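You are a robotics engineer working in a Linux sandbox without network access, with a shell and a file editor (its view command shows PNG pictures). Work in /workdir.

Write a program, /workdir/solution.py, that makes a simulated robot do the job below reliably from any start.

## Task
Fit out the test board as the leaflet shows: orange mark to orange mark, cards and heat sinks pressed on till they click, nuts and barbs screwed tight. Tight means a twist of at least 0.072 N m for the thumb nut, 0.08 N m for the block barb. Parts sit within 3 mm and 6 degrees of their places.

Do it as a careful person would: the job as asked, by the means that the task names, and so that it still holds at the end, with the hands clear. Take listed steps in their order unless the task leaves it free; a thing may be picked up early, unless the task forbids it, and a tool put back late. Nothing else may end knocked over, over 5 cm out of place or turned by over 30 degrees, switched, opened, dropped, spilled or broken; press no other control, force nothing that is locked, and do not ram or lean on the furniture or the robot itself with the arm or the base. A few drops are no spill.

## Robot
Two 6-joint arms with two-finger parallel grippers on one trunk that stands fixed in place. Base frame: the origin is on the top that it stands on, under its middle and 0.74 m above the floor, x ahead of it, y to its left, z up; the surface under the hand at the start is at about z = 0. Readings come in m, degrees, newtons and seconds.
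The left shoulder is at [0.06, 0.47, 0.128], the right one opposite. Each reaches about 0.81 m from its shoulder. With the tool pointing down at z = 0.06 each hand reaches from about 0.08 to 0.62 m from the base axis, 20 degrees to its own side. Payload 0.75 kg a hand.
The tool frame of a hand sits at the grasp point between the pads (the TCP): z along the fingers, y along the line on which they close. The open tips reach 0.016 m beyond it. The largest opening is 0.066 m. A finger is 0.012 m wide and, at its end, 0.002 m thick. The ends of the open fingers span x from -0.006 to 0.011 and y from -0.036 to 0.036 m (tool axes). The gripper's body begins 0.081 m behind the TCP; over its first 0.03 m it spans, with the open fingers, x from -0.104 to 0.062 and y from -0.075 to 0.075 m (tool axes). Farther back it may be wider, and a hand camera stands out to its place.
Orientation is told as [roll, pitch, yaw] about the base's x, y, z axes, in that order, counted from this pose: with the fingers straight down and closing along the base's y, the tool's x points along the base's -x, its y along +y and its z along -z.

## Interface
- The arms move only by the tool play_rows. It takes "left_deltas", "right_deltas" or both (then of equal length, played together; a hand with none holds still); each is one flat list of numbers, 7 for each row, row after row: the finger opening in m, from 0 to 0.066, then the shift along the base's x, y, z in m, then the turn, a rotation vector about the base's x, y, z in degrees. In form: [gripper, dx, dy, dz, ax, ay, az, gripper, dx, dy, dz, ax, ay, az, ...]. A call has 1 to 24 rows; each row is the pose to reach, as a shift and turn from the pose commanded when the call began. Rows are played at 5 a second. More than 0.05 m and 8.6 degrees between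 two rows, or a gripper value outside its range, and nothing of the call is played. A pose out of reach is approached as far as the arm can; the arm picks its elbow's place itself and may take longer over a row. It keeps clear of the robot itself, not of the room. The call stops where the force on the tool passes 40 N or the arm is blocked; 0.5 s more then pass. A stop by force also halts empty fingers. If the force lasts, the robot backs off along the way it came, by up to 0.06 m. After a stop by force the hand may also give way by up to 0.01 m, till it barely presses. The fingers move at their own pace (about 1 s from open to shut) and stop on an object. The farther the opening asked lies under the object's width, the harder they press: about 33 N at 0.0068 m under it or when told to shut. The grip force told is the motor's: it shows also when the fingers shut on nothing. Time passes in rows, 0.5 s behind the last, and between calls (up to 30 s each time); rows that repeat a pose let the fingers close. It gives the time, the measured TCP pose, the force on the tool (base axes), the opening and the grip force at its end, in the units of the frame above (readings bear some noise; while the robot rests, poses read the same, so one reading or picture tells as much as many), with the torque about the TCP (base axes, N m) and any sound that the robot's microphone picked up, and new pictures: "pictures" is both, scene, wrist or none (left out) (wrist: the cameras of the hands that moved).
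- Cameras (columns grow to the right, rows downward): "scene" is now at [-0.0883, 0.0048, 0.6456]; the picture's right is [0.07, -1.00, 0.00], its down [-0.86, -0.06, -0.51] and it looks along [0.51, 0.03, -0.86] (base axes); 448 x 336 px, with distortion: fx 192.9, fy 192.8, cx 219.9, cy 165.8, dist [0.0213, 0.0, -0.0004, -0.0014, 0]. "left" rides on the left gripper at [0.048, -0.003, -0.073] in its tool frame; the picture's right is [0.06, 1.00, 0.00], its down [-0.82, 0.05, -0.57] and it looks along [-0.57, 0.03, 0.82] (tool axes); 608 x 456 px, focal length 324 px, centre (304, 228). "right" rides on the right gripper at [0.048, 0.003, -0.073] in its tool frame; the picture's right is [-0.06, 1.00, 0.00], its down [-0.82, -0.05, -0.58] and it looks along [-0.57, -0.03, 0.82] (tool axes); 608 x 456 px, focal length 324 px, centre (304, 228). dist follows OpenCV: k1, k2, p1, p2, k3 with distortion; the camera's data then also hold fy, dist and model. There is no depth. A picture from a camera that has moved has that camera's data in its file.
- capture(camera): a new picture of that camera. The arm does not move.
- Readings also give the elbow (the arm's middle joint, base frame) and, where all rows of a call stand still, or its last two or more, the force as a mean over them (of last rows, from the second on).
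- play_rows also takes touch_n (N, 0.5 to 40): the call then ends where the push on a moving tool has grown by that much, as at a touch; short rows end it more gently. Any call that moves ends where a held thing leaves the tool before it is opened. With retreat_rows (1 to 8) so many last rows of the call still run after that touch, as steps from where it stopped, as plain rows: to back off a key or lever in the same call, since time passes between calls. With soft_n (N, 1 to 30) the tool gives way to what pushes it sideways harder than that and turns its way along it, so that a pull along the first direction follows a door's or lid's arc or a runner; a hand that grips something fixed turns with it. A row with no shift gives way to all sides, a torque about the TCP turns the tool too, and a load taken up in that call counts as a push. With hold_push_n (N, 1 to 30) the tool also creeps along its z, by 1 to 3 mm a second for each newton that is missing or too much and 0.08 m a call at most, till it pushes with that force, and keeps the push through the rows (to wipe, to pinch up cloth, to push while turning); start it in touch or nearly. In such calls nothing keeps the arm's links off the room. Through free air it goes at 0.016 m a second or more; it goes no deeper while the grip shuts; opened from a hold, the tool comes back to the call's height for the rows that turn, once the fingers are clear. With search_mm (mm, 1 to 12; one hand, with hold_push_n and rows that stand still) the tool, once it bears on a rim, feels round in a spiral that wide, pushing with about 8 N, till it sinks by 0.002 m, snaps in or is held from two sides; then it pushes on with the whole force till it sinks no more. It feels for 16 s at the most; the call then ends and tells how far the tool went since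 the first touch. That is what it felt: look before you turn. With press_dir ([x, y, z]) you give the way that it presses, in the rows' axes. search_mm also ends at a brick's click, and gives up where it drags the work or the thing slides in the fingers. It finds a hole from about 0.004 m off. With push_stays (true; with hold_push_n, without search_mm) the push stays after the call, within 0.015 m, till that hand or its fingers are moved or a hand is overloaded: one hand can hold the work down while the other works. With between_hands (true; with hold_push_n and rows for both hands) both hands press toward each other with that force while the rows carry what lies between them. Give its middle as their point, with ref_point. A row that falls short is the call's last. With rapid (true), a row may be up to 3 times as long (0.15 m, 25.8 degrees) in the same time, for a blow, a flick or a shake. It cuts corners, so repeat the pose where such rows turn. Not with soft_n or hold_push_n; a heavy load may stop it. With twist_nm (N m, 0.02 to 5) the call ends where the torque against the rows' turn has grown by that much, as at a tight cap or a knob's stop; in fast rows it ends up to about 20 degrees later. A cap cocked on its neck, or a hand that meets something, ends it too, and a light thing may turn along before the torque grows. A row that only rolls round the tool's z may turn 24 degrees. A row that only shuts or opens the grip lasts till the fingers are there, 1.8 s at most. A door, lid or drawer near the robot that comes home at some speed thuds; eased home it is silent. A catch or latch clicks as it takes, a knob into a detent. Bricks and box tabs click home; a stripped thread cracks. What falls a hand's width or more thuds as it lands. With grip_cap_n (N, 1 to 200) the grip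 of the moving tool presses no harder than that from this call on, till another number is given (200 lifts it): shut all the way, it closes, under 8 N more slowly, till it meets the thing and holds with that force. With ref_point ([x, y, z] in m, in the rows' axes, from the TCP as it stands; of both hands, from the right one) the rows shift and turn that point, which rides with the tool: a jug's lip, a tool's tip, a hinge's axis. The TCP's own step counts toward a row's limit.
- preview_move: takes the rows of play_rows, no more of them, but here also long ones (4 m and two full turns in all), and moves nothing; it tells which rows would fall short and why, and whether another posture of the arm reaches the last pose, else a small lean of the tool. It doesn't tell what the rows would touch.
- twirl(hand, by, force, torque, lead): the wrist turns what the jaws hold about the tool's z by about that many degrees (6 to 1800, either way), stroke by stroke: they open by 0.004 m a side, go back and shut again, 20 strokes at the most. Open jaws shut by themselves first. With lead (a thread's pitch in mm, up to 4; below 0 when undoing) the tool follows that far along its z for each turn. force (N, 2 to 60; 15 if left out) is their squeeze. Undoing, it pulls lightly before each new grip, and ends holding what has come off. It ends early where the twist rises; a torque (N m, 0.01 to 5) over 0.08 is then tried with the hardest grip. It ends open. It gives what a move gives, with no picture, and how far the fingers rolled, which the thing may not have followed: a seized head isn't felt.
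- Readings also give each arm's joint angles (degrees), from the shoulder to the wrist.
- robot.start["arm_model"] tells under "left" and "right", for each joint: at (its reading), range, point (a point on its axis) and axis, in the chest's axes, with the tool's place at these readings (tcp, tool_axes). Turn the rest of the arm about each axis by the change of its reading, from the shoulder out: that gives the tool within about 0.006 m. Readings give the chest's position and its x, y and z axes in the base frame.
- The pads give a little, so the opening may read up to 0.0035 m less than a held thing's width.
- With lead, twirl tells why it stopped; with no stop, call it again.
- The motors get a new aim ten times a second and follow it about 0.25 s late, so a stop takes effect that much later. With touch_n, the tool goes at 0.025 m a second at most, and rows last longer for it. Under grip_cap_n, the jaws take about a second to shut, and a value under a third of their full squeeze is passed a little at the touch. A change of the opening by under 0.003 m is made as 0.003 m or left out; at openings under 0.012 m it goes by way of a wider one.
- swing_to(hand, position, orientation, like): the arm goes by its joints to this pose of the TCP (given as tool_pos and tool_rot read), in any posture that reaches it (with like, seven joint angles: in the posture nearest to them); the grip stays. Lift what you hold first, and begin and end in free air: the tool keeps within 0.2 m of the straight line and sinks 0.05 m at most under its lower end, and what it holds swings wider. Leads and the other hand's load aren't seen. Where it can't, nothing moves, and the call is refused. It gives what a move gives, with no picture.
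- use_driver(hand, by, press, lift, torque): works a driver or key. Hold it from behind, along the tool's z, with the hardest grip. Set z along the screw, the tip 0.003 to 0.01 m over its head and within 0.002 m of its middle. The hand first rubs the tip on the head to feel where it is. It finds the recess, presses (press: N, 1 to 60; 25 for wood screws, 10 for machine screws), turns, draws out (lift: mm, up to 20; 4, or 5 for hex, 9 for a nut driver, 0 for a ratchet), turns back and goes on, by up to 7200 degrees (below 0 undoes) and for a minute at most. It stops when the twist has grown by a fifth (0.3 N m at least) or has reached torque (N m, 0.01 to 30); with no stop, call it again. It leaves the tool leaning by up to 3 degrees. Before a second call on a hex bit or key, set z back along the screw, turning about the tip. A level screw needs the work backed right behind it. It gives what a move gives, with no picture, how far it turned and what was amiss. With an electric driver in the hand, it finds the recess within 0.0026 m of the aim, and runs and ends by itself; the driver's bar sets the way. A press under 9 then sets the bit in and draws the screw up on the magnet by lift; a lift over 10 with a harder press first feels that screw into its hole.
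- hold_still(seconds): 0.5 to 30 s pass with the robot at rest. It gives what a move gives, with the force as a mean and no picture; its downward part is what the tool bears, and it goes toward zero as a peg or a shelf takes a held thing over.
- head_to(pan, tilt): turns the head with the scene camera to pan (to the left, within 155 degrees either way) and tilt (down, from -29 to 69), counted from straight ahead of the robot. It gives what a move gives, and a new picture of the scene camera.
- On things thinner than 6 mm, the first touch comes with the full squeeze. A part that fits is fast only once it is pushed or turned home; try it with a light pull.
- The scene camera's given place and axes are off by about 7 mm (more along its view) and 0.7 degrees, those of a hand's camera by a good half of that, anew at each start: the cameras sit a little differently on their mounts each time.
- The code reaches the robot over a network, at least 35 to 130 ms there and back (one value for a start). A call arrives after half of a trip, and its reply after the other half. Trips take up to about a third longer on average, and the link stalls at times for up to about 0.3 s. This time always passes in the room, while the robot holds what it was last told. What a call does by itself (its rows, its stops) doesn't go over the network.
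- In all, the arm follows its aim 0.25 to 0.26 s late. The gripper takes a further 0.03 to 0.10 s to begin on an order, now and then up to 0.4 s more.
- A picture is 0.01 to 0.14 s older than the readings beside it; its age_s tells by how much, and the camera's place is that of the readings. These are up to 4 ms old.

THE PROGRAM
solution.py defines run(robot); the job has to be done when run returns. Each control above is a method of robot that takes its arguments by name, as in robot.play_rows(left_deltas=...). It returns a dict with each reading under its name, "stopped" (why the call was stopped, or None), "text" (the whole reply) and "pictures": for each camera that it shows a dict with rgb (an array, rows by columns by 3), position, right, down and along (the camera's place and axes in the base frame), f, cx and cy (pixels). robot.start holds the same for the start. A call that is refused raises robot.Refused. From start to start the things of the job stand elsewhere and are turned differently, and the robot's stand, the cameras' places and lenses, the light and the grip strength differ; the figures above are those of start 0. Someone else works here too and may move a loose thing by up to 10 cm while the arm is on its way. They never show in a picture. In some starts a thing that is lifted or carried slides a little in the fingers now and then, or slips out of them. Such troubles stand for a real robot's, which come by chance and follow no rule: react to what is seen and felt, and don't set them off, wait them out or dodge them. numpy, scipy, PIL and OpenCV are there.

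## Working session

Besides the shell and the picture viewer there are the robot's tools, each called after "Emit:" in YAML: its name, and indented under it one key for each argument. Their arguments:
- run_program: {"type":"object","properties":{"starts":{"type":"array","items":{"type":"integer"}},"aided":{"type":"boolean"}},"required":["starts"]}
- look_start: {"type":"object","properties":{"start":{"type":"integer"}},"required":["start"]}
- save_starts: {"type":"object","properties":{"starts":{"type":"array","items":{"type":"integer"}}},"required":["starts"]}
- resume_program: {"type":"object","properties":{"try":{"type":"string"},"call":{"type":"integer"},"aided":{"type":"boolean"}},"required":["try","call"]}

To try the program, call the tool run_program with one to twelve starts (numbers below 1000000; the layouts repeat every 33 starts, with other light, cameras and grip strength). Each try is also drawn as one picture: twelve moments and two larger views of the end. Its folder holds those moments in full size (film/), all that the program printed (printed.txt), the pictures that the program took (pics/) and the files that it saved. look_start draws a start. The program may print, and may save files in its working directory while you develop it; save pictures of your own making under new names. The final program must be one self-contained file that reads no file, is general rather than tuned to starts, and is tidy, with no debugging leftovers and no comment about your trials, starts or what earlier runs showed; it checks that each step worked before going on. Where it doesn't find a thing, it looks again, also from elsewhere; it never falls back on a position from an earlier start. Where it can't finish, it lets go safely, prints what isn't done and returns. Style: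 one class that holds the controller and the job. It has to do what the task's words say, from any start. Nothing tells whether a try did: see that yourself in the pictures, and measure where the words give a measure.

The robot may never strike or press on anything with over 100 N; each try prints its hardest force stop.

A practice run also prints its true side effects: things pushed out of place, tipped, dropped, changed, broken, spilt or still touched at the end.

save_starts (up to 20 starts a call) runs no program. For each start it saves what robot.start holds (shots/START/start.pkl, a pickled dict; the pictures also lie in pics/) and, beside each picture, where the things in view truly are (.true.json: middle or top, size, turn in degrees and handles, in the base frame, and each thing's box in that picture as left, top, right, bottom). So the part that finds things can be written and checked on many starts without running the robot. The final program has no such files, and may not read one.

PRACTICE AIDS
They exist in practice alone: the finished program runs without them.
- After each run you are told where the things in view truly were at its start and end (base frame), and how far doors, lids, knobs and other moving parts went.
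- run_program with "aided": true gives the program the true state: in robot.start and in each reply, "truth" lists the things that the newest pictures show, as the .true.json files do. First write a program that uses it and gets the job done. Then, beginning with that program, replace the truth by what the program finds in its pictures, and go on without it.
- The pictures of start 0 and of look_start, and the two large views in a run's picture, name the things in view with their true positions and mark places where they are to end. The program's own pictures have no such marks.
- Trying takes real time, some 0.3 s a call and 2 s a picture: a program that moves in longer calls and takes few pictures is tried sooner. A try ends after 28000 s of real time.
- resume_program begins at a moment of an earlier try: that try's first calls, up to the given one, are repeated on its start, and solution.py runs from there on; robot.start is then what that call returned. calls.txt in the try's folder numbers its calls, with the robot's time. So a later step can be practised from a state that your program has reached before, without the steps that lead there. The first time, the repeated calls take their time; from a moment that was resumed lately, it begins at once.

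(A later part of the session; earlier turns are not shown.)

Emit:
run_program:
  starts: [199,200,202,203,205,210,212,222,225,228]
  aided: false

```text
start 199: the program ran to its end; ended at 2776 s after 1716 calls; force stops 0; side effects: none; picture: runs/033_start199/film.png
truly, at the start (base frame, m): processor middle [0.242, -0.209, 0.012], turned 0.0 degrees; water block middle [0.438, -0.254, 0.014], turned 152.0 degrees; mounting spring middle [0.329, -0.236, 0.013], turned -124.0 degrees; mounting spring middle [0.462, -0.139, 0.009], turned 139.0 degrees; narrow heat sink middle [0.12, 0.072, 0.007], turned 43.0 degrees; long heat sink middle [0.176, 0.358, 0.007], turned 162.0 degrees; square heat sink middle [0.498, 0.442, 0.008], turned -74.0 degrees; thumb nut middle [0.481, -0.068, 0.008], turned 85.0 degrees; thumb nut middle [0.17, -0.122, 0.008], turned 155.0 degrees; thumb nut middle [0.212, -0.102, 0.013], turned -111.0 degrees; thumb nut middle [0.036, -0.138, 0.008], turned 23.0 degrees; block barb middle [0.145, -0.054, 0.01], turned -110.0 degrees; block barb middle [0.378, -0.144, 0.01], turned -125.0 degrees; memory stick middle [0.295, 0.308, 0.022], turned -90.0 degrees; memory stick middle [0.295, 0.276, 0.022], turned -90.0 degrees; memory stick middle [0.295, 0.244, 0.022], turned 90.0 degrees
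truly, at the end (base frame, m): water block middle [0.304, 0.026, 0.036], turned -90.0 degrees; mounting spring middle [0.347, -0.015, 0.038], turned 127.0 degrees; narrow heat sink middle [0.235, 0.025, 0.027], turned -90.0 degrees; long heat sink middle [0.395, 0.07, 0.023], turned -90.0 degrees; square heat sink middle [0.395, -0.023, 0.024], turned -90.0 degrees; thumb nut middle [0.347, 0.065, 0.055], turned -122.0 degrees; thumb nut middle [0.259, -0.015, 0.055], turned 9.0 degrees; thumb nut middle [0.347, -0.015, 0.055], turned 57.0 degrees; thumb nut middle [0.259, 0.065, 0.055], turned 145.0 degrees; block barb middle [0.304, 0.004, 0.06], turned 87.0 degrees; block barb middle [0.304, 0.048, 0.06], turned -147.0 degrees; memory stick middle [0.303, 0.127, 0.036], turned -90.0 degrees; memory stick middle [0.303, -0.077, 0.035], turned -90.0 degrees; memory stick middle [0.303, -0.052, 0.035], turned -90.0 degrees; memory stick middle [0.303, 0.103, 0.036], turned -90.0 degrees; graphics card middle [0.429, 0.035, 0.049], turned -90.0 degrees
   240 s  Setback: stopped in row 3 (right hand): the held thing left the tool; the commanded pose is now the measured one.
   298 s  Fitted: processor.
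   349 s  Fitted: long heat sink.
   394 s  Fitted: square heat sink.
   490 s  Fitted: narrow heat sink.
   513 s  Setback: stopped in row 7 (right hand): the held thing left the tool; the commanded pose is now the measured one.
   522 s  Setback: the water block is not where it was.
   788 s  Fitted: water block.
   837 s  Fitted: mounting spring.
   844 s  Setback: the mounting spring is not where it was.
   917 s  Fitted: mounting spring.
   973 s  Fitted: mounting spring.
  1028 s  Fitted: mounting spring.
  1230 s  Fitted: thumb nut.
  1384 s  Fitted: thumb nut.
  1572 s  Fitted: thumb nut.
  1897 s  Fitted: thumb nut.
  2091 s  Fitted: block barb.
  2098 s  Setback: the block barb is not where it was.
  2294 s  Fitted: block barb.
  2352 s  Fitted: memory stick.
  2405 s  Fitted: memory stick.
  2481 s  Fitted: memory stick.
  2544 s  Fitted: memory stick.
  2646 s  Setback: the graphics card is not home.
  2688 s  Setback: the graphics card is not home.
  2709 s  Setback: the graphics card is not where it was.
  2766 s  Fitted: graphics card.

start 200: the program ran to its end; ended at 2333 s after 1456 calls; force stops 0; side effects: none; picture: runs/033_start200/film.png
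truly, at the start (base frame, m): processor middle [0.273, -0.123, 0.013], turned -5.0 degrees; water block middle [0.489, -0.164, 0.014], turned -174.0 degrees; mounting spring middle [0.39, -0.092, 0.009], turned -159.0 degrees; mounting spring middle [0.494, -0.006, 0.009], turned -179.0 degrees; mounting spring middle [0.189, -0.163, 0.009], turned 79.0 degrees; mounting spring middle [0.149, 0.077, 0.009], turned 170.0 degrees; narrow heat sink middle [0.123, 0.197, 0.007], turned -39.0 degrees; long heat sink middle [0.421, 0.567, 0.007], turned 4.0 degrees; square heat sink middle [0.06, 0.333, 0.008], turned -31.0 degrees; thumb nut middle [0.266, -0.199, 0.012], turned -7.0 degrees; thumb nut middle [0.478, 0.171, 0.008], turned -171.0 degrees; thumb nut middle [0.151, -0.018, 0.008], turned 137.0 degrees; thumb nut middle [0.198, -0.285, 0.008], turned 100.0 degrees; block barb middle [0.164, 0.028, 0.01], turned -4.0 degrees; block barb middle [0.47, -0.063, 0.01], turned -35.0 degrees; memory stick middle [0.295, 0.408, 0.022], turned -90.0 degrees
truly, at the end (base frame, m): water block middle [0.303, 0.126, 0.036], turned -90.0 degrees; mounting spring middle [0.347, 0.085, 0.038], turned -174.0 degrees; mounting spring middle [0.347, 0.165, 0.038], turned 173.0 degrees; narrow heat sink middle [0.235, 0.125, 0.027], turned -90.0 degrees; long heat sink middle [0.395, 0.17, 0.023], turned -90.0 degrees; square heat sink middle [0.395, 0.077, 0.024], turned 90.0 degrees; thumb nut middle [0.259, 0.085, 0.055], turned -122.0 degrees; thumb nut middle [0.347, 0.085, 0.055], turned -20.0 degrees; thumb nut middle [0.259, 0.165, 0.055], turned -169.0 degrees; thumb nut middle [0.347, 0.165, 0.055], turned 71.0 degrees; block barb middle [0.303, 0.148,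 0.06], turned -169.0 degrees; block barb middle [0.304, 0.104, 0.06], turned 89.0 degrees; memory stick middle [0.303, 0.023, 0.035], turned -90.0 degrees; memory stick middle [0.303, 0.203, 0.036], turned -90.0 degrees; memory stick middle [0.303, 0.047, 0.035], turned -90.0 degrees; memory stick middle [0.303, 0.227, 0.036], turned -90.0 degrees
   226 s  Setback: the fingers missed the processor.
   291 s  Fitted: processor.
   337 s  Fitted: long heat sink.
   428 s  Fitted: square heat sink.
   548 s  Fitted: narrow heat sink.
   600 s  Fitted: water block.
   651 s  Fitted: mounting spring.
   699 s  Fitted: mounting spring.
   746 s  Fitted: mounting spring.
   796 s  Fitted: mounting spring.
   949 s  Fitted: thumb nut.
  1191 s  Fitted: thumb nut.
  1398 s  Fitted: thumb nut.
  1637 s  Fitted: thumb nut.
  1822 s  Fitted: block barb.
  1990 s  Fitted: block barb.
  2040 s  Fitted: memory stick.
  2099 s  Fitted: memory stick.
  2153 s  Fitted: memory stick.
  2210 s  Fitted: memory stick.
  2326 s  Fitted: graphics card.

start 202: the program ran to its end; ended at 2231 s after 1404 calls; force stops 0; side effects: none; picture: runs/033_start202/film.png
truly, at the start (base frame, m): processor middle [0.281, -0.18, 0.014], turned -18.0 degrees; water block middle [0.457, -0.202, 0.014], turned 100.0 degrees; mounting spring middle [0.126, -0.265, 0.009], turned 141.0 degrees; mounting spring middle [0.517, -0.302, 0.009], turned -52.0 degrees; narrow heat sink middle [0.245, 0.508, 0.007], turned 52.0 degrees; long heat sink middle [0.348, 0.469, 0.007], turned 133.0 degrees; square heat sink middle [0.105, 0.261, 0.008], turned -66.0 degrees; thumb nut middle [0.166, 0.102, 0.008], turned 94.0 degrees; thumb nut middle [0.163, -0.104, 0.008], turned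 -95.0 degrees; thumb nut middle [0.144, 0.03, 0.008], turned -61.0 degrees; thumb nut middle [0.485, -0.065, 0.008], turned 0.0 degrees; block barb middle [0.424, -0.132, 0.01], turned -129.0 degrees; block barb middle [0.267, -0.312, 0.014], turned 149.0 degrees; memory stick middle [0.295, 0.308, 0.022], turned -90.0 degrees; memory stick middle [0.295, 0.276, 0.022], turned -90.0 degrees; memory stick middle [0.295, 0.244, 0.022], turned 90.0 degrees
truly, at the end (base frame, m): processor middle [0.303, 0.025, 0.02], turned -90.0 degrees; water block middle [0.302, 0.025, 0.036], turned -90.0 degrees; mounting spring middle [0.346, 0.064, 0.038], turned 104.0 degrees; mounting spring middle [0.346, -0.016, 0.038], turned 62.0 degrees; narrow heat sink middle [0.235, 0.025, 0.027], turned -90.0 degrees; long heat sink middle [0.395, 0.07, 0.023], turned 90.0 degrees; square heat sink middle [0.395, -0.023, 0.024], turned 90.0 degrees; thumb nut middle [0.347, 0.065, 0.055], turned -121.0 degrees; thumb nut middle [0.347, -0.015, 0.055], turned -80.0 degrees; thumb nut middle [0.259, 0.065, 0.055], turned 110.0 degrees; thumb nut middle [0.259, -0.015, 0.055], turned 143.0 degrees; block barb middle [0.302, 0.003, 0.06], turned -87.0 degrees; block barb middle [0.302, 0.047, 0.06], turned -136.0 degrees; memory stick middle [0.303, -0.077, 0.035], turned -90.0 degrees; memory stick middle [0.303, -0.053, 0.035], turned -90.0 degrees; memory stick middle [0.303, 0.103, 0.035], turned -90.0 degrees
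   264 s  Fitted: processor.
   322 s  Fitted: long heat sink.
   378 s  Fitted: square heat sink.
   476 s  Fitted: narrow heat sink.
   532 s  Fitted: water block.
   561 s  Setback: the mounting spring has shifted in the fingers.
   586 s  Fitted: mounting spring.
   632 s  Fitted: mounting spring.
   681 s  Fitted: mounting spring.
   730 s  Fitted: mounting spring.
   942 s  Fitted: thumb nut.
  1127 s  Fitted: thumb nut.
  1309 s  Fitted: thumb nut.
  1539 s  Fitted: thumb nut.
  1722 s  Fitted: block barb.
  1865 s  Fitted: block barb.
  1945 s  Fitted: memory stick.
  2000 s  Fitted: memory stick.
  2056 s  Setback: the memory stick is not home.
  2111 s  Fitted: memory stick.
  2170 s  Fitted: memory stick.
  2223 s  Fitted: graphics card.

start 203: the program ran to its end; ended at 2246 s after 1429 calls; force stops 0; side effects: none; picture: runs/033_start203/film.png
truly, at the start (base frame, m): processor middle [0.303, -0.239, 0.01], turned -19.0 degrees; water block middle [0.531, -0.348, 0.014], turned 150.0 degrees; mounting spring middle [0.303, -0.372, 0.013], turned -177.0 degrees; mounting spring middle [0.164, -0.292, 0.009], turned -139.0 degrees; mounting spring middle [0.194, -0.042, 0.009], turned -61.0 degrees; mounting spring middle [0.146, -0.076, 0.009], turned 60.0 degrees; narrow heat sink middle [0.084, 0.248, 0.007], turned -48.0 degrees; long heat sink middle [0.075, 0.126, 0.007], turned -60.0 degrees; square heat sink middle [0.51, 0.285, 0.008], turned -3.0 degrees; thumb nut middle [0.474, 0.138, 0.008], turned 17.0 degrees; thumb nut middle [0.354, -0.236, 0.012], turned 1.0 degrees; thumb nut middle [0.17, -0.215, 0.008], turned 121.0 degrees; thumb nut middle [0.076, -0.296, 0.008], turned 57.0 degrees; block barb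 middle [0.451, -0.235, 0.01], turned 4.0 degrees; block barb middle [0.116, -0.191, 0.01], turned 78.0 degrees; memory stick middle [0.295, 0.258, 0.022], turned -90.0 degrees
truly, at the end (base frame, m): water block middle [0.303, -0.025, 0.036], turned -90.0 degrees; mounting spring middle [0.347, -0.065, 0.038], turned -174.0 degrees; narrow heat sink middle [0.235, -0.025, 0.027], turned -90.0 degrees; long heat sink middle [0.395, 0.02, 0.023], turned 90.0 degrees; square heat sink middle [0.395, -0.073, 0.024], turned -90.0 degrees; thumb nut middle [0.347, 0.015, 0.055], turned 117.0 degrees; thumb nut middle [0.347, -0.065, 0.055], turned -122.0 degrees; thumb nut middle [0.259, -0.065, 0.055], turned -113.0 degrees; thumb nut middle [0.259, 0.015, 0.055], turned -121.0 degrees; block barb middle [0.303, -0.047, 0.06], turned 125.0 degrees; block barb middle [0.303, -0.003, 0.06], turned 149.0 degrees; memory stick middle [0.303, 0.053, 0.036], turned -90.0 degrees; memory stick middle [0.303, -0.128, 0.035], turned -90.0 degrees; memory stick middle [0.303, 0.077, 0.036], turned -90.0 degrees; memory stick middle [0.303, -0.104, 0.035], turned -90.0 degrees; graphics card middle [0.429, -0.015, 0.049], turned -90.0 degrees
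   268 s  Fitted: processor.
   358 s  Fitted: long heat sink.
   412 s  Fitted: square heat sink.
   536 s  Fitted: narrow heat sink.
   586 s  Fitted: water block.
   635 s  Fitted: mounting spring.
   686 s  Fitted: mounting spring.
   733 s  Fitted: mounting spring.
   775 s  Fitted: mounting spring.
   938 s  Fitted: thumb nut.
  1131 s  Fitted: thumb nut.
  1268 s  Fitted: thumb nut.
  1483 s  Fitted: thumb nut.
  1629 s  Fitted: block barb.
  1802 s  Fitted: block barb.
  1857 s  Fitted: memory stick.
  1909 s  Fitted: memory stick.
  2004 s  Setback: the memory stick is not home.
  2038 s  Fitted: memory stick.
  2151 s  Fitted: memory stick.
  2239 s  Fitted: graphics card.

start 205: the program ran to its end; ended at 2262 s after 1426 calls; force stops 0; side effects: none; picture: runs/033_start205/film.png
truly, at the start (base frame, m): processor middle [0.233, -0.205, 0.011], turned 3.0 degrees; water block middle [0.377, -0.214, 0.014], turned 63.0 degrees; mounting spring middle [0.025, -0.341, 0.009], turned 92.0 degrees; mounting spring middle [0.286, -0.136, 0.009], turned -168.0 degrees; narrow heat sink middle [0.113, 0.265, 0.007], turned -97.0 degrees; long heat sink middle [0.036, 0.261, 0.007], turned -38.0 degrees; square heat sink middle [0.315, 0.372, 0.008], turned 62.0 degrees; thumb nut middle [0.061, -0.047, 0.008], turned -161.0 degrees; thumb nut middle [0.132, -0.263, 0.008], turned -22.0 degrees; thumb nut middle [0.045, -0.193, 0.008], turned -109.0 degrees; thumb nut middle [0.232, -0.109, 0.013], turned -165.0 degrees; block barb middle [0.383, -0.129, 0.01], turned -111.0 degrees; block barb middle [0.094, -0.114, 0.01], turned -59.0 degrees; memory stick middle [0.245, 0.308, 0.022], turned -90.0 degrees; memory stick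 middle [0.245, 0.276, 0.022], turned -90.0 degrees; memory stick middle [0.245, 0.244, 0.022], turned 90.0 degrees
truly, at the end (base frame, m): water block middle [0.253, 0.026, 0.036], turned 90.0 degrees; narrow heat sink middle [0.185, 0.025, 0.027], turned -90.0 degrees; long heat sink middle [0.345, 0.07, 0.023], turned -90.0 degrees; square heat sink middle [0.345, -0.023, 0.024], turned 90.0 degrees; thumb nut middle [0.209, 0.065, 0.055], turned 0.0 degrees; thumb nut middle [0.209, -0.015, 0.055], turned -39.0 degrees; thumb nut middle [0.297, 0.065, 0.055], turned -53.0 degrees; thumb nut middle [0.297, -0.015, 0.055], turned -79.0 degrees; block barb middle [0.254, 0.004, 0.06], turned 29.0 degrees; block barb middle [0.253, 0.048, 0.06], turned 156.0 degrees; memory stick middle [0.253, 0.127, 0.035], turned -90.0 degrees; memory stick middle [0.253, 0.103, 0.035], turned -90.0 degrees; memory stick middle [0.253, -0.077, 0.035], turned -90.0 degrees; memory stick middle [0.253, -0.054, 0.035], turned -90.0 degrees; graphics card middle [0.379, 0.035, 0.049], turned -90.0 degrees; gold bent tube middle [0.272, -0.541, 0.041], turned -27.0 degrees
   248 s  Fitted: processor.
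   338 s  Fitted: long heat sink.
   385 s  Fitted: square heat sink.
   505 s  Fitted: narrow heat sink.
   556 s  Fitted: water block.
   602 s  Fitted: mounting spring.
   647 s  Fitted: mounting spring.
   689 s  Fitted: mounting spring.
   803 s  Fitted: mounting spring.
  1007 s  Fitted: thumb nut.
  1151 s  Fitted: thumb nut.
  1339 s  Fitted: thumb nut.
  1610 s  Fitted: thumb nut.
  1795 s  Fitted: block barb.
  1936 s  Fitted: block barb.
  1990 s  Fitted: memory stick.
  2045 s  Fitted: memory stick.
  2104 s  Fitted: memory stick.
  2166 s  Fitted: memory stick.
  2254 s  Fitted: graphics card.

start 210: the program ran to its end; ended at 2237 s after 1488 calls; force stops 0; side effects: none; picture: runs/033_start210/film.png
truly, at the start (base frame, m): processor middle [0.243, -0.224, 0.01], turned 13.0 degrees; water block middle [0.446, -0.198, 0.014], turned -73.0 degrees; mounting spring middle [0.376, -0.314, 0.009], turned -144.0 degrees; mounting spring middle [0.071, -0.203, 0.009], turned 88.0 degrees; mounting spring middle [0.457, -0.049, 0.014], turned -33.0 degrees; narrow heat sink middle [0.215, 0.524, 0.007], turned -95.0 degrees; long heat sink middle [0.403, 0.428, 0.007], turned 29.0 degrees; square heat sink middle [0.282, 0.385, 0.008], turned 8.0 degrees; thumb nut middle [0.168, -0.118, 0.008], turned 7.0 degrees; thumb nut middle [0.489, -0.307, 0.008], turned -23.0 degrees; thumb nut middle [0.133, 0.061, 0.008], turned 37.0 degrees; thumb nut middle [0.309, -0.131, 0.008], turned -153.0 degrees; block barb middle [0.161, -0.063, 0.01], turned 64.0 degrees; block barb middle [0.166, -0.311, 0.01], turned -109.0 degrees; memory stick middle [0.295, 0.308, 0.022], turned -90.0 degrees; memory stick middle [0.295, 0.276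, 0.022], turned -90.0 degrees
truly, at the end (base frame, m): water block middle [0.303, 0.026, 0.036], turned 90.0 degrees; mounting spring middle [0.347, -0.016, 0.038], turned -144.0 degrees; narrow heat sink middle [0.235, 0.025, 0.027], turned -90.0 degrees; long heat sink middle [0.395, 0.07, 0.023], turned -90.0 degrees; square heat sink middle [0.395, -0.023, 0.024], turned 90.0 degrees; thumb nut middle [0.259, 0.065, 0.055], turned -149.0 degrees; thumb nut middle [0.259, -0.015, 0.055], turned 90.0 degrees; thumb nut middle [0.347, 0.065, 0.055], turned 101.0 degrees; thumb nut middle [0.347, -0.015, 0.055], turned 90.0 degrees; block barb middle [0.303, 0.004, 0.06], turned -118.0 degrees; block barb middle [0.303, 0.048, 0.06], turned 94.0 degrees; memory stick middle [0.303, 0.103, 0.035], turned -90.0 degrees; memory stick middle [0.303, -0.077, 0.035], turned -90.0 degrees; memory stick middle [0.303, -0.053, 0.035], turned -90.0 degrees; memory stick middle [0.303, 0.127, 0.035], turned -90.0 degrees; graphics card middle [0.429, 0.035, 0.049], turned -90.0 degrees
   247 s  Fitted: processor.
   298 s  Fitted: long heat sink.
   343 s  Fitted: square heat sink.
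   488 s  Fitted: narrow heat sink.
   536 s  Fitted: water block.
   582 s  Fitted: mounting spring.
   623 s  Fitted: mounting spring.
   674 s  Fitted: mounting spring.
   720 s  Fitted: mounting spring.
   904 s  Fitted: thumb nut.
  1077 s  Fitted: thumb nut.
  1280 s  Fitted: thumb nut.
  1536 s  Fitted: thumb nut.
  1715 s  Fitted: block barb.
  1908 s  Fitted: block barb.
  1961 s  Fitted: memory stick.
  2016 s  Fitted: memory stick.
  2074 s  Fitted: memory stick.
  2130 s  Fitted: memory stick.
  2231 s  Fitted: graphics card.

start 212: the program ran to its end; ended at 2571 s after 1595 calls; force stops 0; side effects: none; picture: runs/033_start212/film.png
truly, at the start (base frame, m): processor middle [0.322, -0.175, 0.011], turned -6.0 degrees; water block middle [0.425, -0.262, 0.014], turned 109.0 degrees; mounting spring middle [0.067, -0.04, 0.009], turned -90.0 degrees; mounting spring middle [0.182, 0.098, 0.009], turned 67.0 degrees; mounting spring middle [0.057, -0.116, 0.009], turned -55.0 degrees; mounting spring middle [0.48, -0.128, 0.009], turned -31.0 degrees; narrow heat sink middle [0.144, 0.284, 0.007], turned -166.0 degrees; long heat sink middle [0.527, 0.44, 0.007], turned -132.0 degrees; square heat sink middle [0.353, 0.47, 0.008], turned 99.0 degrees; thumb nut middle [0.127, -0.114, 0.008], turned 22.0 degrees; thumb nut middle [0.044, -0.214, 0.008], turned -180.0 degrees; thumb nut middle [0.329, -0.119, 0.008], turned 169.0 degrees; thumb nut middle [0.294, -0.268, 0.012], turned -147.0 degrees; block barb middle [0.405, -0.139, 0.01], turned 156.0 degrees; block barb middle [0.177, -0.327, 0.01], turned 54.0 degrees; memory stick middle [0.295, 0.308, 0.022], turned -90.0 degrees
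truly, at the end (base frame, m): water block middle [0.303, 0.026, 0.036], turned 90.0 degrees; narrow heat sink middle [0.235, 0.025, 0.027], turned -90.0 degrees; long heat sink middle [0.395, 0.07, 0.023], turned -90.0 degrees; square heat sink middle [0.395, -0.023, 0.024], turned 90.0 degrees; thumb nut middle [0.259, 0.065, 0.055], turned 125.0 degrees; thumb nut middle [0.347, 0.065, 0.055], turned -155.0 degrees; thumb nut middle [0.259, -0.015, 0.055], turned -53.0 degrees; thumb nut middle [0.347, -0.015, 0.055], turned 71.0 degrees; block barb middle [0.303, 0.048, 0.06], turned -90.0 degrees; block barb middle [0.303, 0.004, 0.06], turned -77.0 degrees; memory stick middle [0.303, 0.103, 0.035], turned -90.0 degrees; memory stick middle [0.303, 0.123, 0.034], turned -90.0 degrees; memory stick middle [0.303, -0.077, 0.035], turned -90.0 degrees; memory stick middle [0.303, -0.053, 0.035], turned -90.0 degrees; graphics card middle [0.429, 0.035, 0.049], turned -90.0 degrees; gold bent tube middle [0.323, -0.541, 0.041], turned -27.0 degrees
   351 s  Setback: stopped in row 4 (left hand): the held thing left the tool; the commanded pose is now the measured one.
   402 s  Fitted: processor.
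   454 s  Fitted: long heat sink.
   504 s  Fitted: square heat sink.
   628 s  Fitted: narrow heat sink.
   680 s  Fitted: water block.
   728 s  Fitted: mounting spring.
   776 s  Fitted: mounting spring.
   809 s  Setback: stopped in row 15 (right hand): the held thing left the tool; the commanded pose is now the measured one.
   820 s  Setback: the mounting spring is not where it was.
   937 s  Fitted: mounting spring.
  1025 s  Fitted: mounting spring.
  1192 s  Fitted: thumb nut.
  1370 s  Fitted: thumb nut.
  1590 s  Fitted: thumb nut.
  1819 s  Fitted: thumb nut.
  1958 s  Fitted: block barb.
  2097 s  Fitted: block barb.
  2149 s  Fitted: memory stick.
  2205 s  Fitted: memory stick.
  2233 s  Setback: no clear way for the left arm.
  2274 s  Fitted: memory stick.
  2370 s  Setback: the memory stick is not home.
  2424 s  Fitted: memory stick.
  2434 s  Setback: the graphics card is not where it was.
  2477 s  Setback: the fingers missed the graphics card.
  2564 s  Fitted: graphics card.

start 222: the program ran to its end; ended at 2342 s after 1502 calls; force stops 0; side effects: none; picture: runs/033_start222/film.png
truly, at the start (base frame, m): processor middle [0.265, -0.137, 0.01], turned -18.0 degrees; water block middle [0.408, -0.218, 0.014], turned -85.0 degrees; mounting spring middle [0.44, 0.067, 0.009], turned 13.0 degrees; mounting spring middle [0.129, -0.251, 0.009], turned -67.0 degrees; mounting spring middle [0.07, 0.066, 0.009], turned 120.0 degrees; mounting spring middle [0.206, -0.213, 0.013], turned 169.0 degrees; narrow heat sink middle [0.341, 0.494, 0.007], turned -113.0 degrees; long heat sink middle [0.486, 0.433, 0.007], turned -31.0 degrees; square heat sink middle [0.433, 0.255, 0.008], turned 6.0 degrees; thumb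 nut middle [0.445, 0.209, 0.008], turned -166.0 degrees; thumb nut middle [0.1, 0.146, 0.008], turned 68.0 degrees; thumb nut middle [0.021, -0.11, 0.008], turned -111.0 degrees; thumb nut middle [0.431, -0.016, 0.008], turned 128.0 degrees; block barb middle [0.099, -0.028, 0.01], turned -148.0 degrees; block barb middle [0.351, -0.123, 0.01], turned -107.0 degrees; memory stick middle [0.245, 0.358, 0.022], turned -90.0 degrees
truly, at the end (base frame, m): water block middle [0.253, 0.076, 0.036], turned -90.0 degrees; mounting spring middle [0.298, 0.115, 0.038], turned 7.0 degrees; mounting spring middle [0.297, 0.036, 0.038], turned -15.0 degrees; narrow heat sink middle [0.185, 0.075, 0.027], turned -90.0 degrees; long heat sink middle [0.345, 0.12, 0.023], turned -90.0 degrees; square heat sink middle [0.345, 0.027, 0.024], turned 90.0 degrees; thumb nut middle [0.297, 0.035, 0.055], turned 23.0 degrees; thumb nut middle [0.209, 0.115, 0.055], turned -11.0 degrees; thumb nut middle [0.209, 0.035, 0.055], turned 93.0 degrees; thumb nut middle [0.297, 0.115, 0.055], turned -71.0 degrees; block barb middle [0.253, 0.098, 0.06], turned -174.0 degrees; block barb middle [0.253, 0.054, 0.06], turned 175.0 degrees; memory stick middle [0.253, -0.003, 0.035], turned -90.0 degrees; memory stick middle [0.253, 0.153, 0.036], turned -90.0 degrees; memory stick middle [0.253, -0.027, 0.035], turned -90.0 degrees; memory stick middle [0.253, 0.177, 0.035], turned -90.0 degrees
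   240 s  Fitted: processor.
   289 s  Fitted: long heat sink.
   332 s  Fitted: square heat sink.
   421 s  Fitted: narrow heat sink.
   470 s  Fitted: water block.
   520 s  Fitted: mounting spring.
   575 s  Fitted: mounting spring.
   624 s  Fitted: mounting spring.
   710 s  Fitted: mounting spring.
   878 s  Fitted: thumb nut.
  1146 s  Fitted: thumb nut.
  1363 s  Fitted: thumb nut.
  1596 s  Fitted: thumb nut.
  1776 s  Fitted: block barb.
  1966 s  Fitted: block barb.
  2014 s  Fitted: memory stick.
  2070 s  Fitted: memory stick.
  2124 s  Fitted: memory stick.
  2180 s  Fitted: memory stick.
  2333 s  Fitted: graphics card.

start 225: the program ran to its end; ended at 2184 s after 1447 calls; force stops 0; side effects: none; picture: runs/033_start225/film.png
truly, at the start (base frame, m): processor middle [0.231, -0.256, 0.011], turned 5.0 degrees; water block middle [0.396, -0.303, 0.014], turned -77.0 degrees; mounting spring middle [0.31, -0.274, 0.013], turned 88.0 degrees; mounting spring middle [0.332, -0.17, 0.009], turned 55.0 degrees; narrow heat sink middle [0.087, 0.339, 0.007], turned -151.0 degrees; long heat sink middle [0.293, 0.364, 0.007], turned -121.0 degrees; square heat sink middle [0.439, 0.271, 0.008], turned 30.0 degrees; thumb nut middle [0.107, 0.002, 0.008], turned -56.0 degrees; thumb nut middle [0.056, -0.075, 0.008], turned -158.0 degrees; thumb nut middle [0.409, -0.108, 0.013], turned 94.0 degrees; thumb nut middle [0.092, -0.158, 0.008], turned 95.0 degrees; block barb middle [0.238, -0.171, 0.01], turned 71.0 degrees; block barb middle [0.133, -0.252, 0.01], turned -124.0 degrees; memory stick middle [0.245, 0.258, 0.022], turned -90.0 degrees; memory stick middle [0.245, 0.226, 0.022], turned -90.0 degrees; memory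 stick middle [0.245, 0.194, 0.022], turned 90.0 degrees
truly, at the end (base frame, m): water block middle [0.253, -0.026, 0.036], turned -90.0 degrees; mounting spring middle [0.297, -0.065, 0.038], turned -37.0 degrees; narrow heat sink middle [0.185, -0.025, 0.027], turned 90.0 degrees; long heat sink middle [0.345, 0.02, 0.023], turned -90.0 degrees; square heat sink middle [0.345, -0.073, 0.024], turned 90.0 degrees; thumb nut middle [0.209, 0.015, 0.055], turned -116.0 degrees; thumb nut middle [0.297, 0.015, 0.055], turned 4.0 degrees; thumb nut middle [0.297, -0.065, 0.055], turned 94.0 degrees; thumb nut middle [0.209, -0.065, 0.055], turned -172.0 degrees; block barb middle [0.253, -0.048, 0.06], turned -132.0 degrees; block barb middle [0.253, -0.004, 0.06], turned 84.0 degrees; memory stick middle [0.253, -0.127, 0.035], turned -90.0 degrees; memory stick middle [0.253, 0.077, 0.035], turned -90.0 degrees; memory stick middle [0.253, -0.103, 0.036], turned -90.0 degrees; memory stick middle [0.253, 0.053, 0.035], turned -90.0 degrees; graphics card middle [0.379, -0.015, 0.049], turned -90.0 degrees
   217 s  Fitted: processor.
   268 s  Fitted: long heat sink.
   314 s  Fitted: square heat sink.
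   462 s  Fitted: narrow heat sink.
   509 s  Fitted: water block.
   559 s  Fitted: mounting spring.
   609 s  Fitted: mounting spring.
   650 s  Fitted: mounting spring.
   697 s  Fitted: mounting spring.
   883 s  Fitted: thumb nut.
  1087 s  Fitted: thumb nut.
  1306 s  Fitted: thumb nut.
  1491 s  Fitted: thumb nut.
  1647 s  Fitted: block barb.
  1814 s  Fitted: block barb.
  1864 s  Fitted: memory stick.
  1911 s  Fitted: memory stick.
  1998 s  Fitted: memory stick.
  2095 s  Fitted: memory stick.
  2176 s  Fitted: graphics card.

start 228: the program ran to its end; ended at 2424 s after 1406 calls; force stops 0; side effects: none; picture: runs/033_start228/film.png
truly, at the start (base frame, m): processor middle [0.193, -0.233, 0.016], turned 0.0 degrees; water block middle [0.392, -0.206, 0.014], turned 167.0 degrees; mounting spring middle [0.272, -0.32, 0.013], turned 73.0 degrees; mounting spring middle [0.284, -0.286, 0.013], turned -66.0 degrees; mounting spring middle [0.348, -0.296, 0.009], turned 65.0 degrees; narrow heat sink middle [0.226, 0.344, 0.007], turned 162.0 degrees; long heat sink middle [0.429, 0.41, 0.007], turned -146.0 degrees; square heat sink middle [0.484, 0.277, 0.008], turned -68.0 degrees; thumb nut middle [0.117, 0.065, 0.008], turned -154.0 degrees; thumb nut middle [0.087, -0.205, 0.008], turned 62.0 degrees; thumb nut middle [0.138, -0.377, 0.008], turned -109.0 degrees; thumb nut middle [0.152, -0.163, 0.008], turned -74.0 degrees; block barb middle [0.112, -0.293, 0.01], turned 156.0 degrees; block barb middle [0.012, -0.29, 0.01], turned 112.0 degrees; memory stick middle [0.245, 0.258, 0.022], turned -90.0 degrees; memory stick middle [0.245, 0.226, 0.022], turned -90.0 degrees
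truly, at the end (base frame, m): water block middle [0.253, -0.025, 0.036], turned -90.0 degrees; narrow heat sink middle [0.185, -0.025, 0.027], turned -90.0 degrees; long heat sink middle [0.345, 0.02, 0.023], turned 90.0 degrees; square heat sink middle [0.345, -0.073, 0.024], turned -90.0 degrees; thumb nut middle [0.209, 0.015, 0.06], turned -53.0 degrees; thumb nut middle [0.297, 0.015, 0.055], turned 148.0 degrees; thumb nut middle [0.209, -0.065, 0.055], turned -33.0 degrees; thumb nut middle [0.297, -0.065, 0.055], turned 62.0 degrees; block barb middle [0.112, -0.293, 0.01], turned 156.0 degrees; block barb middle [0.012, -0.29, 0.01], turned 112.0 degrees; memory stick middle [0.245, 0.258, 0.022], turned -90.0 degrees; memory stick middle [0.245, 0.226, 0.022], turned -90.0 degrees; memory stick middle [0.245, 0.194, 0.022], turned 90.0 degrees; memory stick middle [0.245, 0.162, 0.022], turned -90.0 degrees; graphics card middle [0.131, 0.17, 0.01], turned 92.0 degrees; silver bent tube middle [0.282, -0.496, 0.052], turned 34.0 degrees
   226 s  Fitted: processor.
   276 s  Fitted: long heat sink.
   319 s  Fitted: square heat sink.
   379 s  Setback: the narrow heat sink has shifted in the fingers.
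   387 s  Setback: the narrow heat sink has shifted in the fingers.
   461 s  Fitted: narrow heat sink.
   507 s  Fitted: water block.
   550 s  Fitted: mounting spring.
   595 s  Fitted: mounting spring.
   640 s  Fitted: mounting spring.
   724 s  Fitted: mounting spring.
   883 s  Fitted: thumb nut.
  1076 s  Fitted: thumb nut.
  1206 s  Setback: stopped in row 5 (left hand): the held thing left the tool; the commanded pose is now the measured one.
  1220 s  Setback: the thumb nut is not where it was.
  1788 s  Setback: a pose is out of reach.
  1996 s  Fitted: thumb nut.
  2415 s  Stopped: a thumb nut is not to be found. Not done: 1 x thumb nut, 2 x block barb, 4 x memory stick, 1 x graphics card.
```

View /workdir/runs/033_start212/film.png

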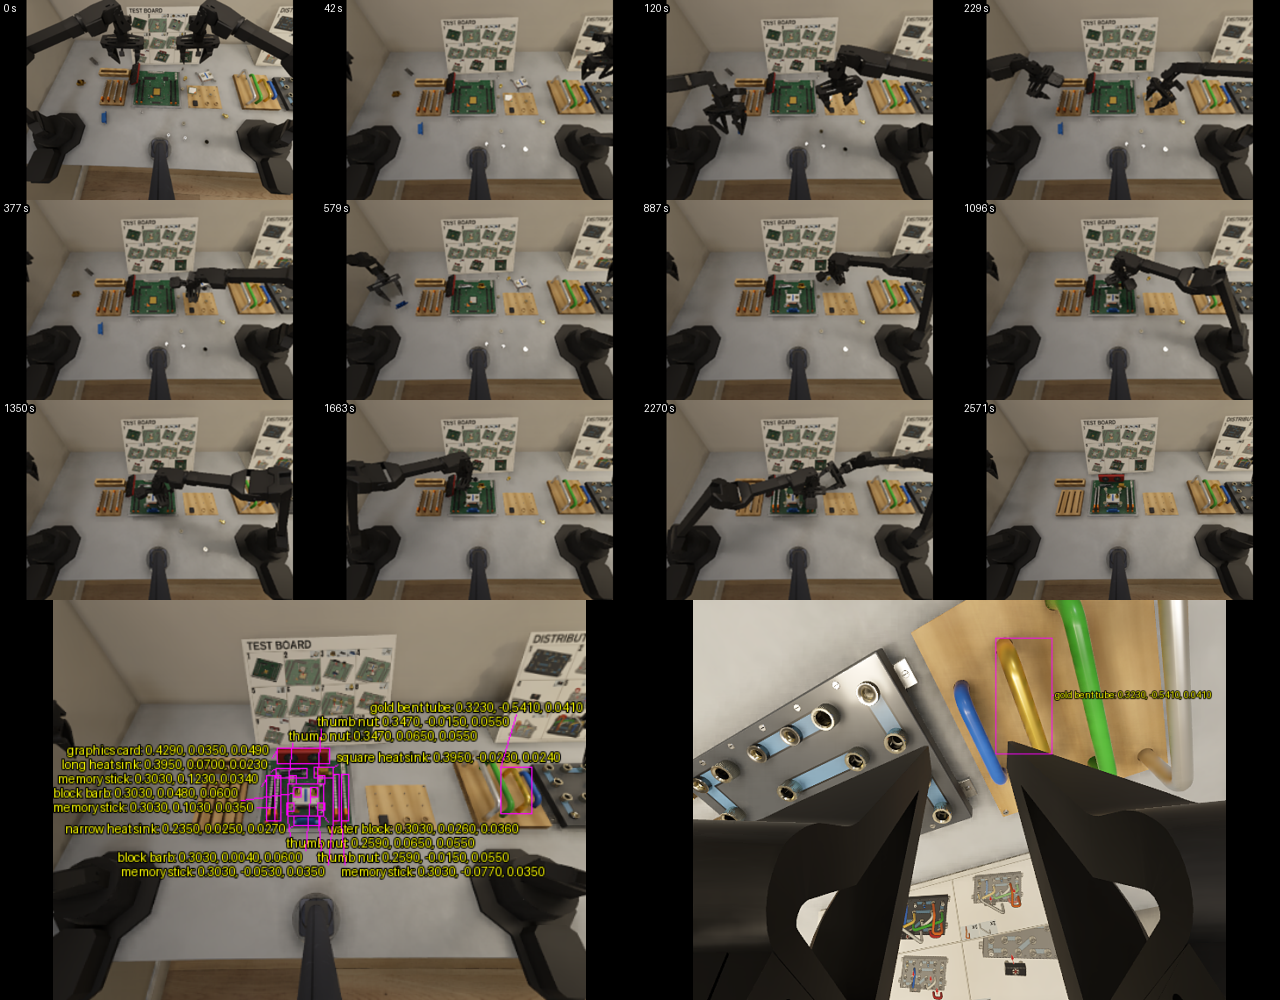

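View /workdir/runs/033_start228/film.png

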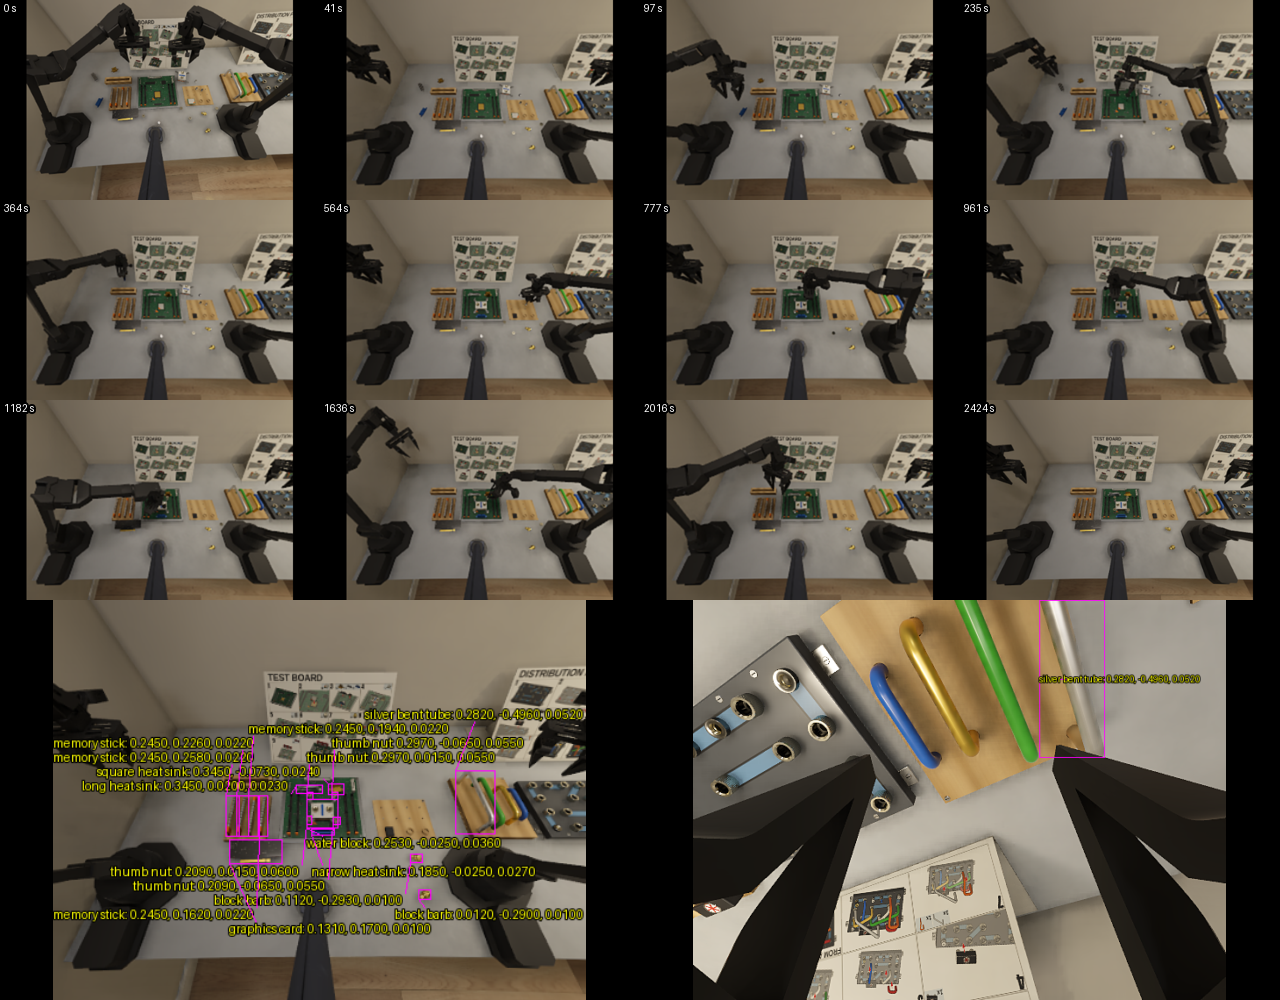

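```bash
cd /workdir/runs/033_start212; ls . film; ls pics | wc -l; ls pics | tail -4; cat pics/$(ls pics | tail -2 | head -1); awk '$2>2095 && $2<2430' calls.txt | awk '{printf "%s:%s:%s ",$1,$2,substr($4,1,1)} END {print ""}'
```

```text
.:
calls.txt
film
film.png
pics
printed.txt
solution.py

film:
00_0s.png
01_42s.png
02_120s.png
03_229s.png
04_377s.png
05_579s.png
06_887s.png
07_1096s.png
08_1350s.png
09_1663s.png
10_2270s.png
11_2571s.png
652
918_right.json
918_right.png
920_right.json
920_right.png
{"position": [0.3072, 0.0833, 0.1507], "right": [0.4129, -0.9095, -0.0478], "down": [-0.6872, -0.3455, 0.639], "along": [-0.5977, -0.231, -0.7677], "f": 324.2, "cx": 304.0, "cy": 228.0, "age_s": 0.112}1266:2096.7:p 1267:2096.8:c 1268:2101.3:p 1269:2102.1:s 1270:2104.5:p 1271:2104.6:c 1272:2106.8:p 1273:2106.9:c 1274:2109.6:p 1275:2112.0:p 1276:2112.1:c 1277:2113.8:p 1278:2115.2:p 1279:2116.4:p 1280:2117.4:p 1281:2118.2:p 1282:2120.4:p 1283:2120.5:c 1284:2124.1:p 1285:2128.0:p 1286:2128.1:c 1287:2128.2:c 1288:2130.7:p 1289:2130.8:c 1290:2131.0:c 1291:2132.8:p 1292:2134.4:p 1293:2136.0:p 1294:2136.1:c 1295:2136.2:c 1296:2137.8:p 1297:2139.0:p 1298:2140.0:p 1299:2141.0:p 1300:2142.0:p 1301:2143.0:p 1302:2144.1:p 1303:2145.1:p 1304:2146.6:p 1305:2147.6:p 1306:2149.4:p 1307:2152.9:p 1308:2155.4:p 1309:2156.8:p 1310:2156.9:c 1311:2158.9:p 1312:2159.0:c 1313:2161.5:p 1314:2163.5:p 1315:2163.6:c 1316:2165.3:p 1317:2166.7:p 1318:2167.9:p 1319:2168.9:p 1320:2169.7:p 1321:2171.9:p 1322:2172.0:c 1323:2174.8:p 1324:2178.9:p 1325:2179.0:c 1326:2179.1:c 1327:2181.4:p 1328:2181.6:c 1329:2181.7:c 1330:2183.7:p 1331:2185.1:p 1332:2186.3:p 1333:2187.5:p 1334:2189.1:p 1335:2190.9:p 1336:2191.0:c 1337:2191.2:c 1338:2192.7:p 1339:2193.7:p 1340:2194.7:p 1341:2195.8:p 1342:2196.8:p 1343:2197.8:p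 1344:2198.8:p 1345:2199.8:p 1346:2200.8:p 1347:2201.8:p 1348:2202.8:p 1349:2204.7:p 1350:2210.9:p 1351:2215.2:p 1352:2216.6:p 1353:2216.7:c 1354:2218.9:p 1355:2219.0:c 1356:2224.2:p 1357:2226.2:p 1358:2226.3:c 1359:2228.0:p 1360:2229.4:p 1361:2230.4:p 1362:2231.2:p 1363:2233.4:p 1364:2233.5:c 1365:2235.1:p 1366:2237.1:p 1367:2238.1:p 1368:2242.9:p 1369:2246.4:p 1370:2246.5:c 1371:2246.7:c 1372:2248.7:p 1373:2248.8:c 1374:2249.0:c 1375:2250.7:p 1376:2252.1:p 1377:2253.3:p 1378:2254.5:p 1379:2256.1:p 1380:2257.8:p 1381:2257.9:c 1382:2258.0:c 1383:2259.5:p 1384:2260.5:p 1385:2261.5:p 1386:2262.5:p 1387:2263.5:p 1388:2264.5:p 1389:2265.5:p 1390:2266.5:p 1391:2267.6:p 1392:2268.6:p 1393:2269.6:p 1394:2271.0:p 1395:2272.0:p 1396:2273.8:p 1397:2280.4:p 1398:2281.8:p 1399:2281.9:c 1400:2285.1:p 1401:2287.3:p 1402:2287.4:c 1403:2291.7:p 1404:2294.0:p 1405:2294.1:c 1406:2295.7:p 1407:2297.2:p 1408:2298.4:p 1409:2299.4:p 1410:2300.2:p 1411:2302.5:p 1412:2302.6:c 1413:2306.5:p 1414:2310.3:p 1415:2314.3:p 1416:2314.4:c 1417:2314.5:c 1418:2316.4:p 1419:2321.1:p 1420:2321.2:c 1421:2323.0:p 1422:2324.4:p 1423:2325.6:p 1424:2326.8:p 1425:2328.0:p 1426:2328.8:p 1427:2329.9:p 1428:2331.3:p 1429:2332.3:p 1430:2334.1:p 1431:2334.2:c 1432:2337.6:p 1433:2340.6:p 1434:2344.5:p 1435:2345.9:p 1436:2346.1:c 1437:2346.2:c 1438:2348.5:p 1439:2348.7:c 1440:2348.8:c 1441:2350.5:p 1442:2351.7:p 1443:2352.9:p 1444:2354.2:p 1445:2355.8:p 1446:2357.4:p 1447:2357.5:c 1448:2357.7:c 1449:2359.2:p 1450:2360.2:p 1451:2361.2:p 1452:2362.2:p 1453:2363.2:p 1454:2364.2:p 1455:2365.2:p 1456:2366.2:p 1457:2367.3:p 1458:2368.3:p 1459:2370.5:p 1460:2371.5:p 1461:2372.5:p 1462:2375.9:p 1463:2377.1:p 1464:2380.8:p 1465:2380.9:c 1466:2381.0:c 1467:2383.4:p 1468:2383.5:c 1469:2383.7:c 1470:2385.5:p 1471:2386.7:p 1472:2387.9:p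 1473:2389.2:p 1474:2390.8:p 1475:2392.6:p 1476:2392.7:c 1477:2392.8:c 1478:2395.3:p 1479:2395.4:c 1480:2395.6:c 1481:2397.7:p 1482:2397.8:c 1483:2397.9:c 1484:2399.7:p 1485:2400.9:p 1486:2402.2:p 1487:2403.4:p 1488:2405.0:p 1489:2406.8:p 1490:2406.9:c 1491:2407.1:c 1492:2408.6:p 1493:2409.6:p 1494:2410.6:p 1495:2411.6:p 1496:2412.6:p 1497:2413.7:p 1498:2414.7:p 1499:2415.7:p 1500:2416.7:p 1501:2417.7:p 1502:2418.7:p 1503:2419.7:p 1504:2420.7:p 1505:2421.7:p 1506:2423.6:p 1507:2428.7:p 
```

```bash
cd /workdir/dev; cat > /tmp/sh.py <<'E'
import sys,glob,cv2,numpy as np
d=sys.argv[1]; w=int(sys.argv[2]); cols=int(sys.argv[3]); ims=[]
for n in sys.argv[4:]:
    f=glob.glob('/workdir/runs/%s/pics/%03d_*.png'%(d,int(n)))
    if not f: print('no',n); continue
    im=cv2.imread(f[0]); im=cv2.resize(im,(w,w*3//4),interpolation=cv2.INTER_AREA); cv2.putText(im,f[0].split('/')[-1][:-4],(4,16),0,0.55,(0,255,255),2); ims.append(im)
while len(ims)%cols: ims.append(0*ims[0])
cv2.imwrite('/workdir/dev/v/a.png',np.vstack([np.hstack(ims[i:i+cols]) for i in range(0,len(ims),cols)]))
E
ls ../runs/033_start212/pics | grep png | sort -n | tail -75 | tr '\n' ' '; awk '$2>2424' ../runs/033_start212/calls.txt | awk '{printf "%s:%d:%s ",$1,$2,substr($4,1,1)} END {print ""}'
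```

```text
1352_left.png 1353_right.png 1355_left.png 1356_right.png 1360_left.png 1361_right.png 1377_left.png 1379_left.png 1382_left.png 1389_left.png 1392_left.png 1393_right.png 1395_left.png 1396_right.png 1403_left.png 1404_right.png 1420_left.png 1422_left.png 1425_left.png 1431_left.png 1437_left.png 1438_right.png 1440_left.png 1441_right.png 1448_left.png 1449_right.png 1467_left.png 1470_left.png 1473_left.png 1480_left.png 1484_left.png 1485_right.png 1488_right.png 1499_right.png 1504_right.png 1505_left.png 1507_right.png 1508_left.png 1515_right.png 1516_left.png 1533_right.png 1534_left.png 1536_right.png 1537_left.png 1545_right.png 1546_left.png 1548_right.png 1549_left.png 1551_right.png 1552_left.png 1559_right.png 1560_left.png 1578_left.png 1580_left.png 1585_left.png 1587_left.png 1589_left.png 1591_left.png 1593_left.png 1595_left.png 1598_left.png 1610_left.png 1612_left.png 1615_left.png 1621_left.png 1626_left.png 1627_right.png 1629_left.png 1630_right.png 1633_right.png 1643_right.png 1648_right.png 1649_left.png 1651_right.png 1652_left.png 1507:2428:p 1508:2431:p 1509:2431:c 1510:2434:p 1511:2434:c 1512:2436:p 1513:2437:p 1514:2440:p 1515:2443:p 1516:2443:c 1517:2445:p 1518:2445:c 1519:2448:p 1520:2448:c 1521:2450:p 1522:2450:c 1523:2456:p 1524:2456:c 1525:2459:p 1526:2459:c 1527:2464:p 1528:2468:p 1529:2469:c 1530:2470:p 1531:2472:p 1532:2473:p 1533:2474:p 1534:2475:p 1535:2477:p 1536:2478:p 1537:2480:p 1538:2481:p 1539:2487:p 1540:2488:p 1541:2489:c 1542:2492:p 1543:2492:c 1544:2497:p 1545:2500:p 1546:2500:c 1547:2501:p 1548:2503:p 1549:2505:p 1550:2505:p 1551:2508:p 1552:2508:c 1553:2511:p 1554:2515:p 1555:2516:p 1556:2516:c 1557:2517:c 1558:2519:p 1559:2519:c 1560:2519:c 1561:2521:p 1562:2523:p 1563:2523:c 1564:2525:p 1565:2526:p 1566:2528:p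 1567:2529:p 1568:2530:p 1569:2531:p 1570:2532:p 1571:2533:p 1572:2535:p 1573:2535:c 1574:2538:p 1575:2542:p 1576:2545:p 1577:2546:p 1578:2546:c 1579:2546:c 1580:2549:p 1581:2549:c 1582:2549:c 1583:2551:p 1584:2552:p 1585:2553:p 1586:2555:p 1587:2556:p 1588:2558:p 1589:2559:p 1590:2560:p 1591:2561:p 1592:2562:p 1593:2564:p 1594:2567:p 1595:2571:p 
```

```bash
cd /workdir/dev; cat > /tmp/sh.py <<'E'
import sys,glob,cv2,numpy as np,os
def pics(d):
    d='/workdir/runs/'+d
    calls=[(int(l.split()[0]),float(l.split()[1])) for l in open(d+'/calls.txt') if l.split()[3] in('capture','head_to')]
    fs=sorted([f for f in glob.glob(d+'/pics/*.png') if not os.path.basename(f).startswith('000')],key=lambda f:int(os.path.basename(f).split('_')[0]))
    assert len(fs)==len(calls),(len(fs),len(calls))
    return {n:(t,f) for (n,t),f in zip(calls,fs)}
if __name__=='__main__':
    P=pics(sys.argv[1]); w=int(sys.argv[2]); cols=int(sys.argv[3]); ims=[]
    for n in sys.argv[4:]:
        if int(n) not in P: print('no',n); continue
        t,f=P[int(n)]
        im=cv2.imread(f); im=cv2.resize(im,(w,w*3//4),interpolation=cv2.INTER_AREA); cv2.putText(im,'%s %ds %s'%(n,t,f.split('_')[-1][:-4]),(4,16),0,0.55,(0,255,255),2); ims.append(im)
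    while len(ims)%cols: ims.append(0*ims[0])
    cv2.imwrite('/workdir/dev/v/a.png',np.vstack([np.hstack(ims[i:i+cols]) for i in range(0,len(ims),cols)]))
E
python3 /tmp/sh.py 033_start212 400 4 1294 1295 1336 1337 1509 1511 1516 1518 1520 1522 1524 1526 1529 1541 1543 1546
```

```text
(no output)
```

View /workdir/dev/v/a.png

```text
The path /workdir/dev/v/a.png does not exist. Please provide a valid path.
```

```bash
cd /workdir/dev; ls -d v ../v 2>&1; sed -i 's#/workdir/dev/v/a.png#/workdir/v/a.png#' /tmp/sh.py; mkdir -p /workdir/v; python3 /tmp/sh.py 033_start212 400 4 1294 1295 1336 1337 1509 1511 1516 1518 1520 1522 1524 1526 1529 1541 1543 1546; ls -la /workdir/v/a.png
```

```text
ls: cannot access 'v': No such file or directory
../v
-rw-r--r-- 1 agent agent 2730293 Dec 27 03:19 /workdir/v/a.png
```

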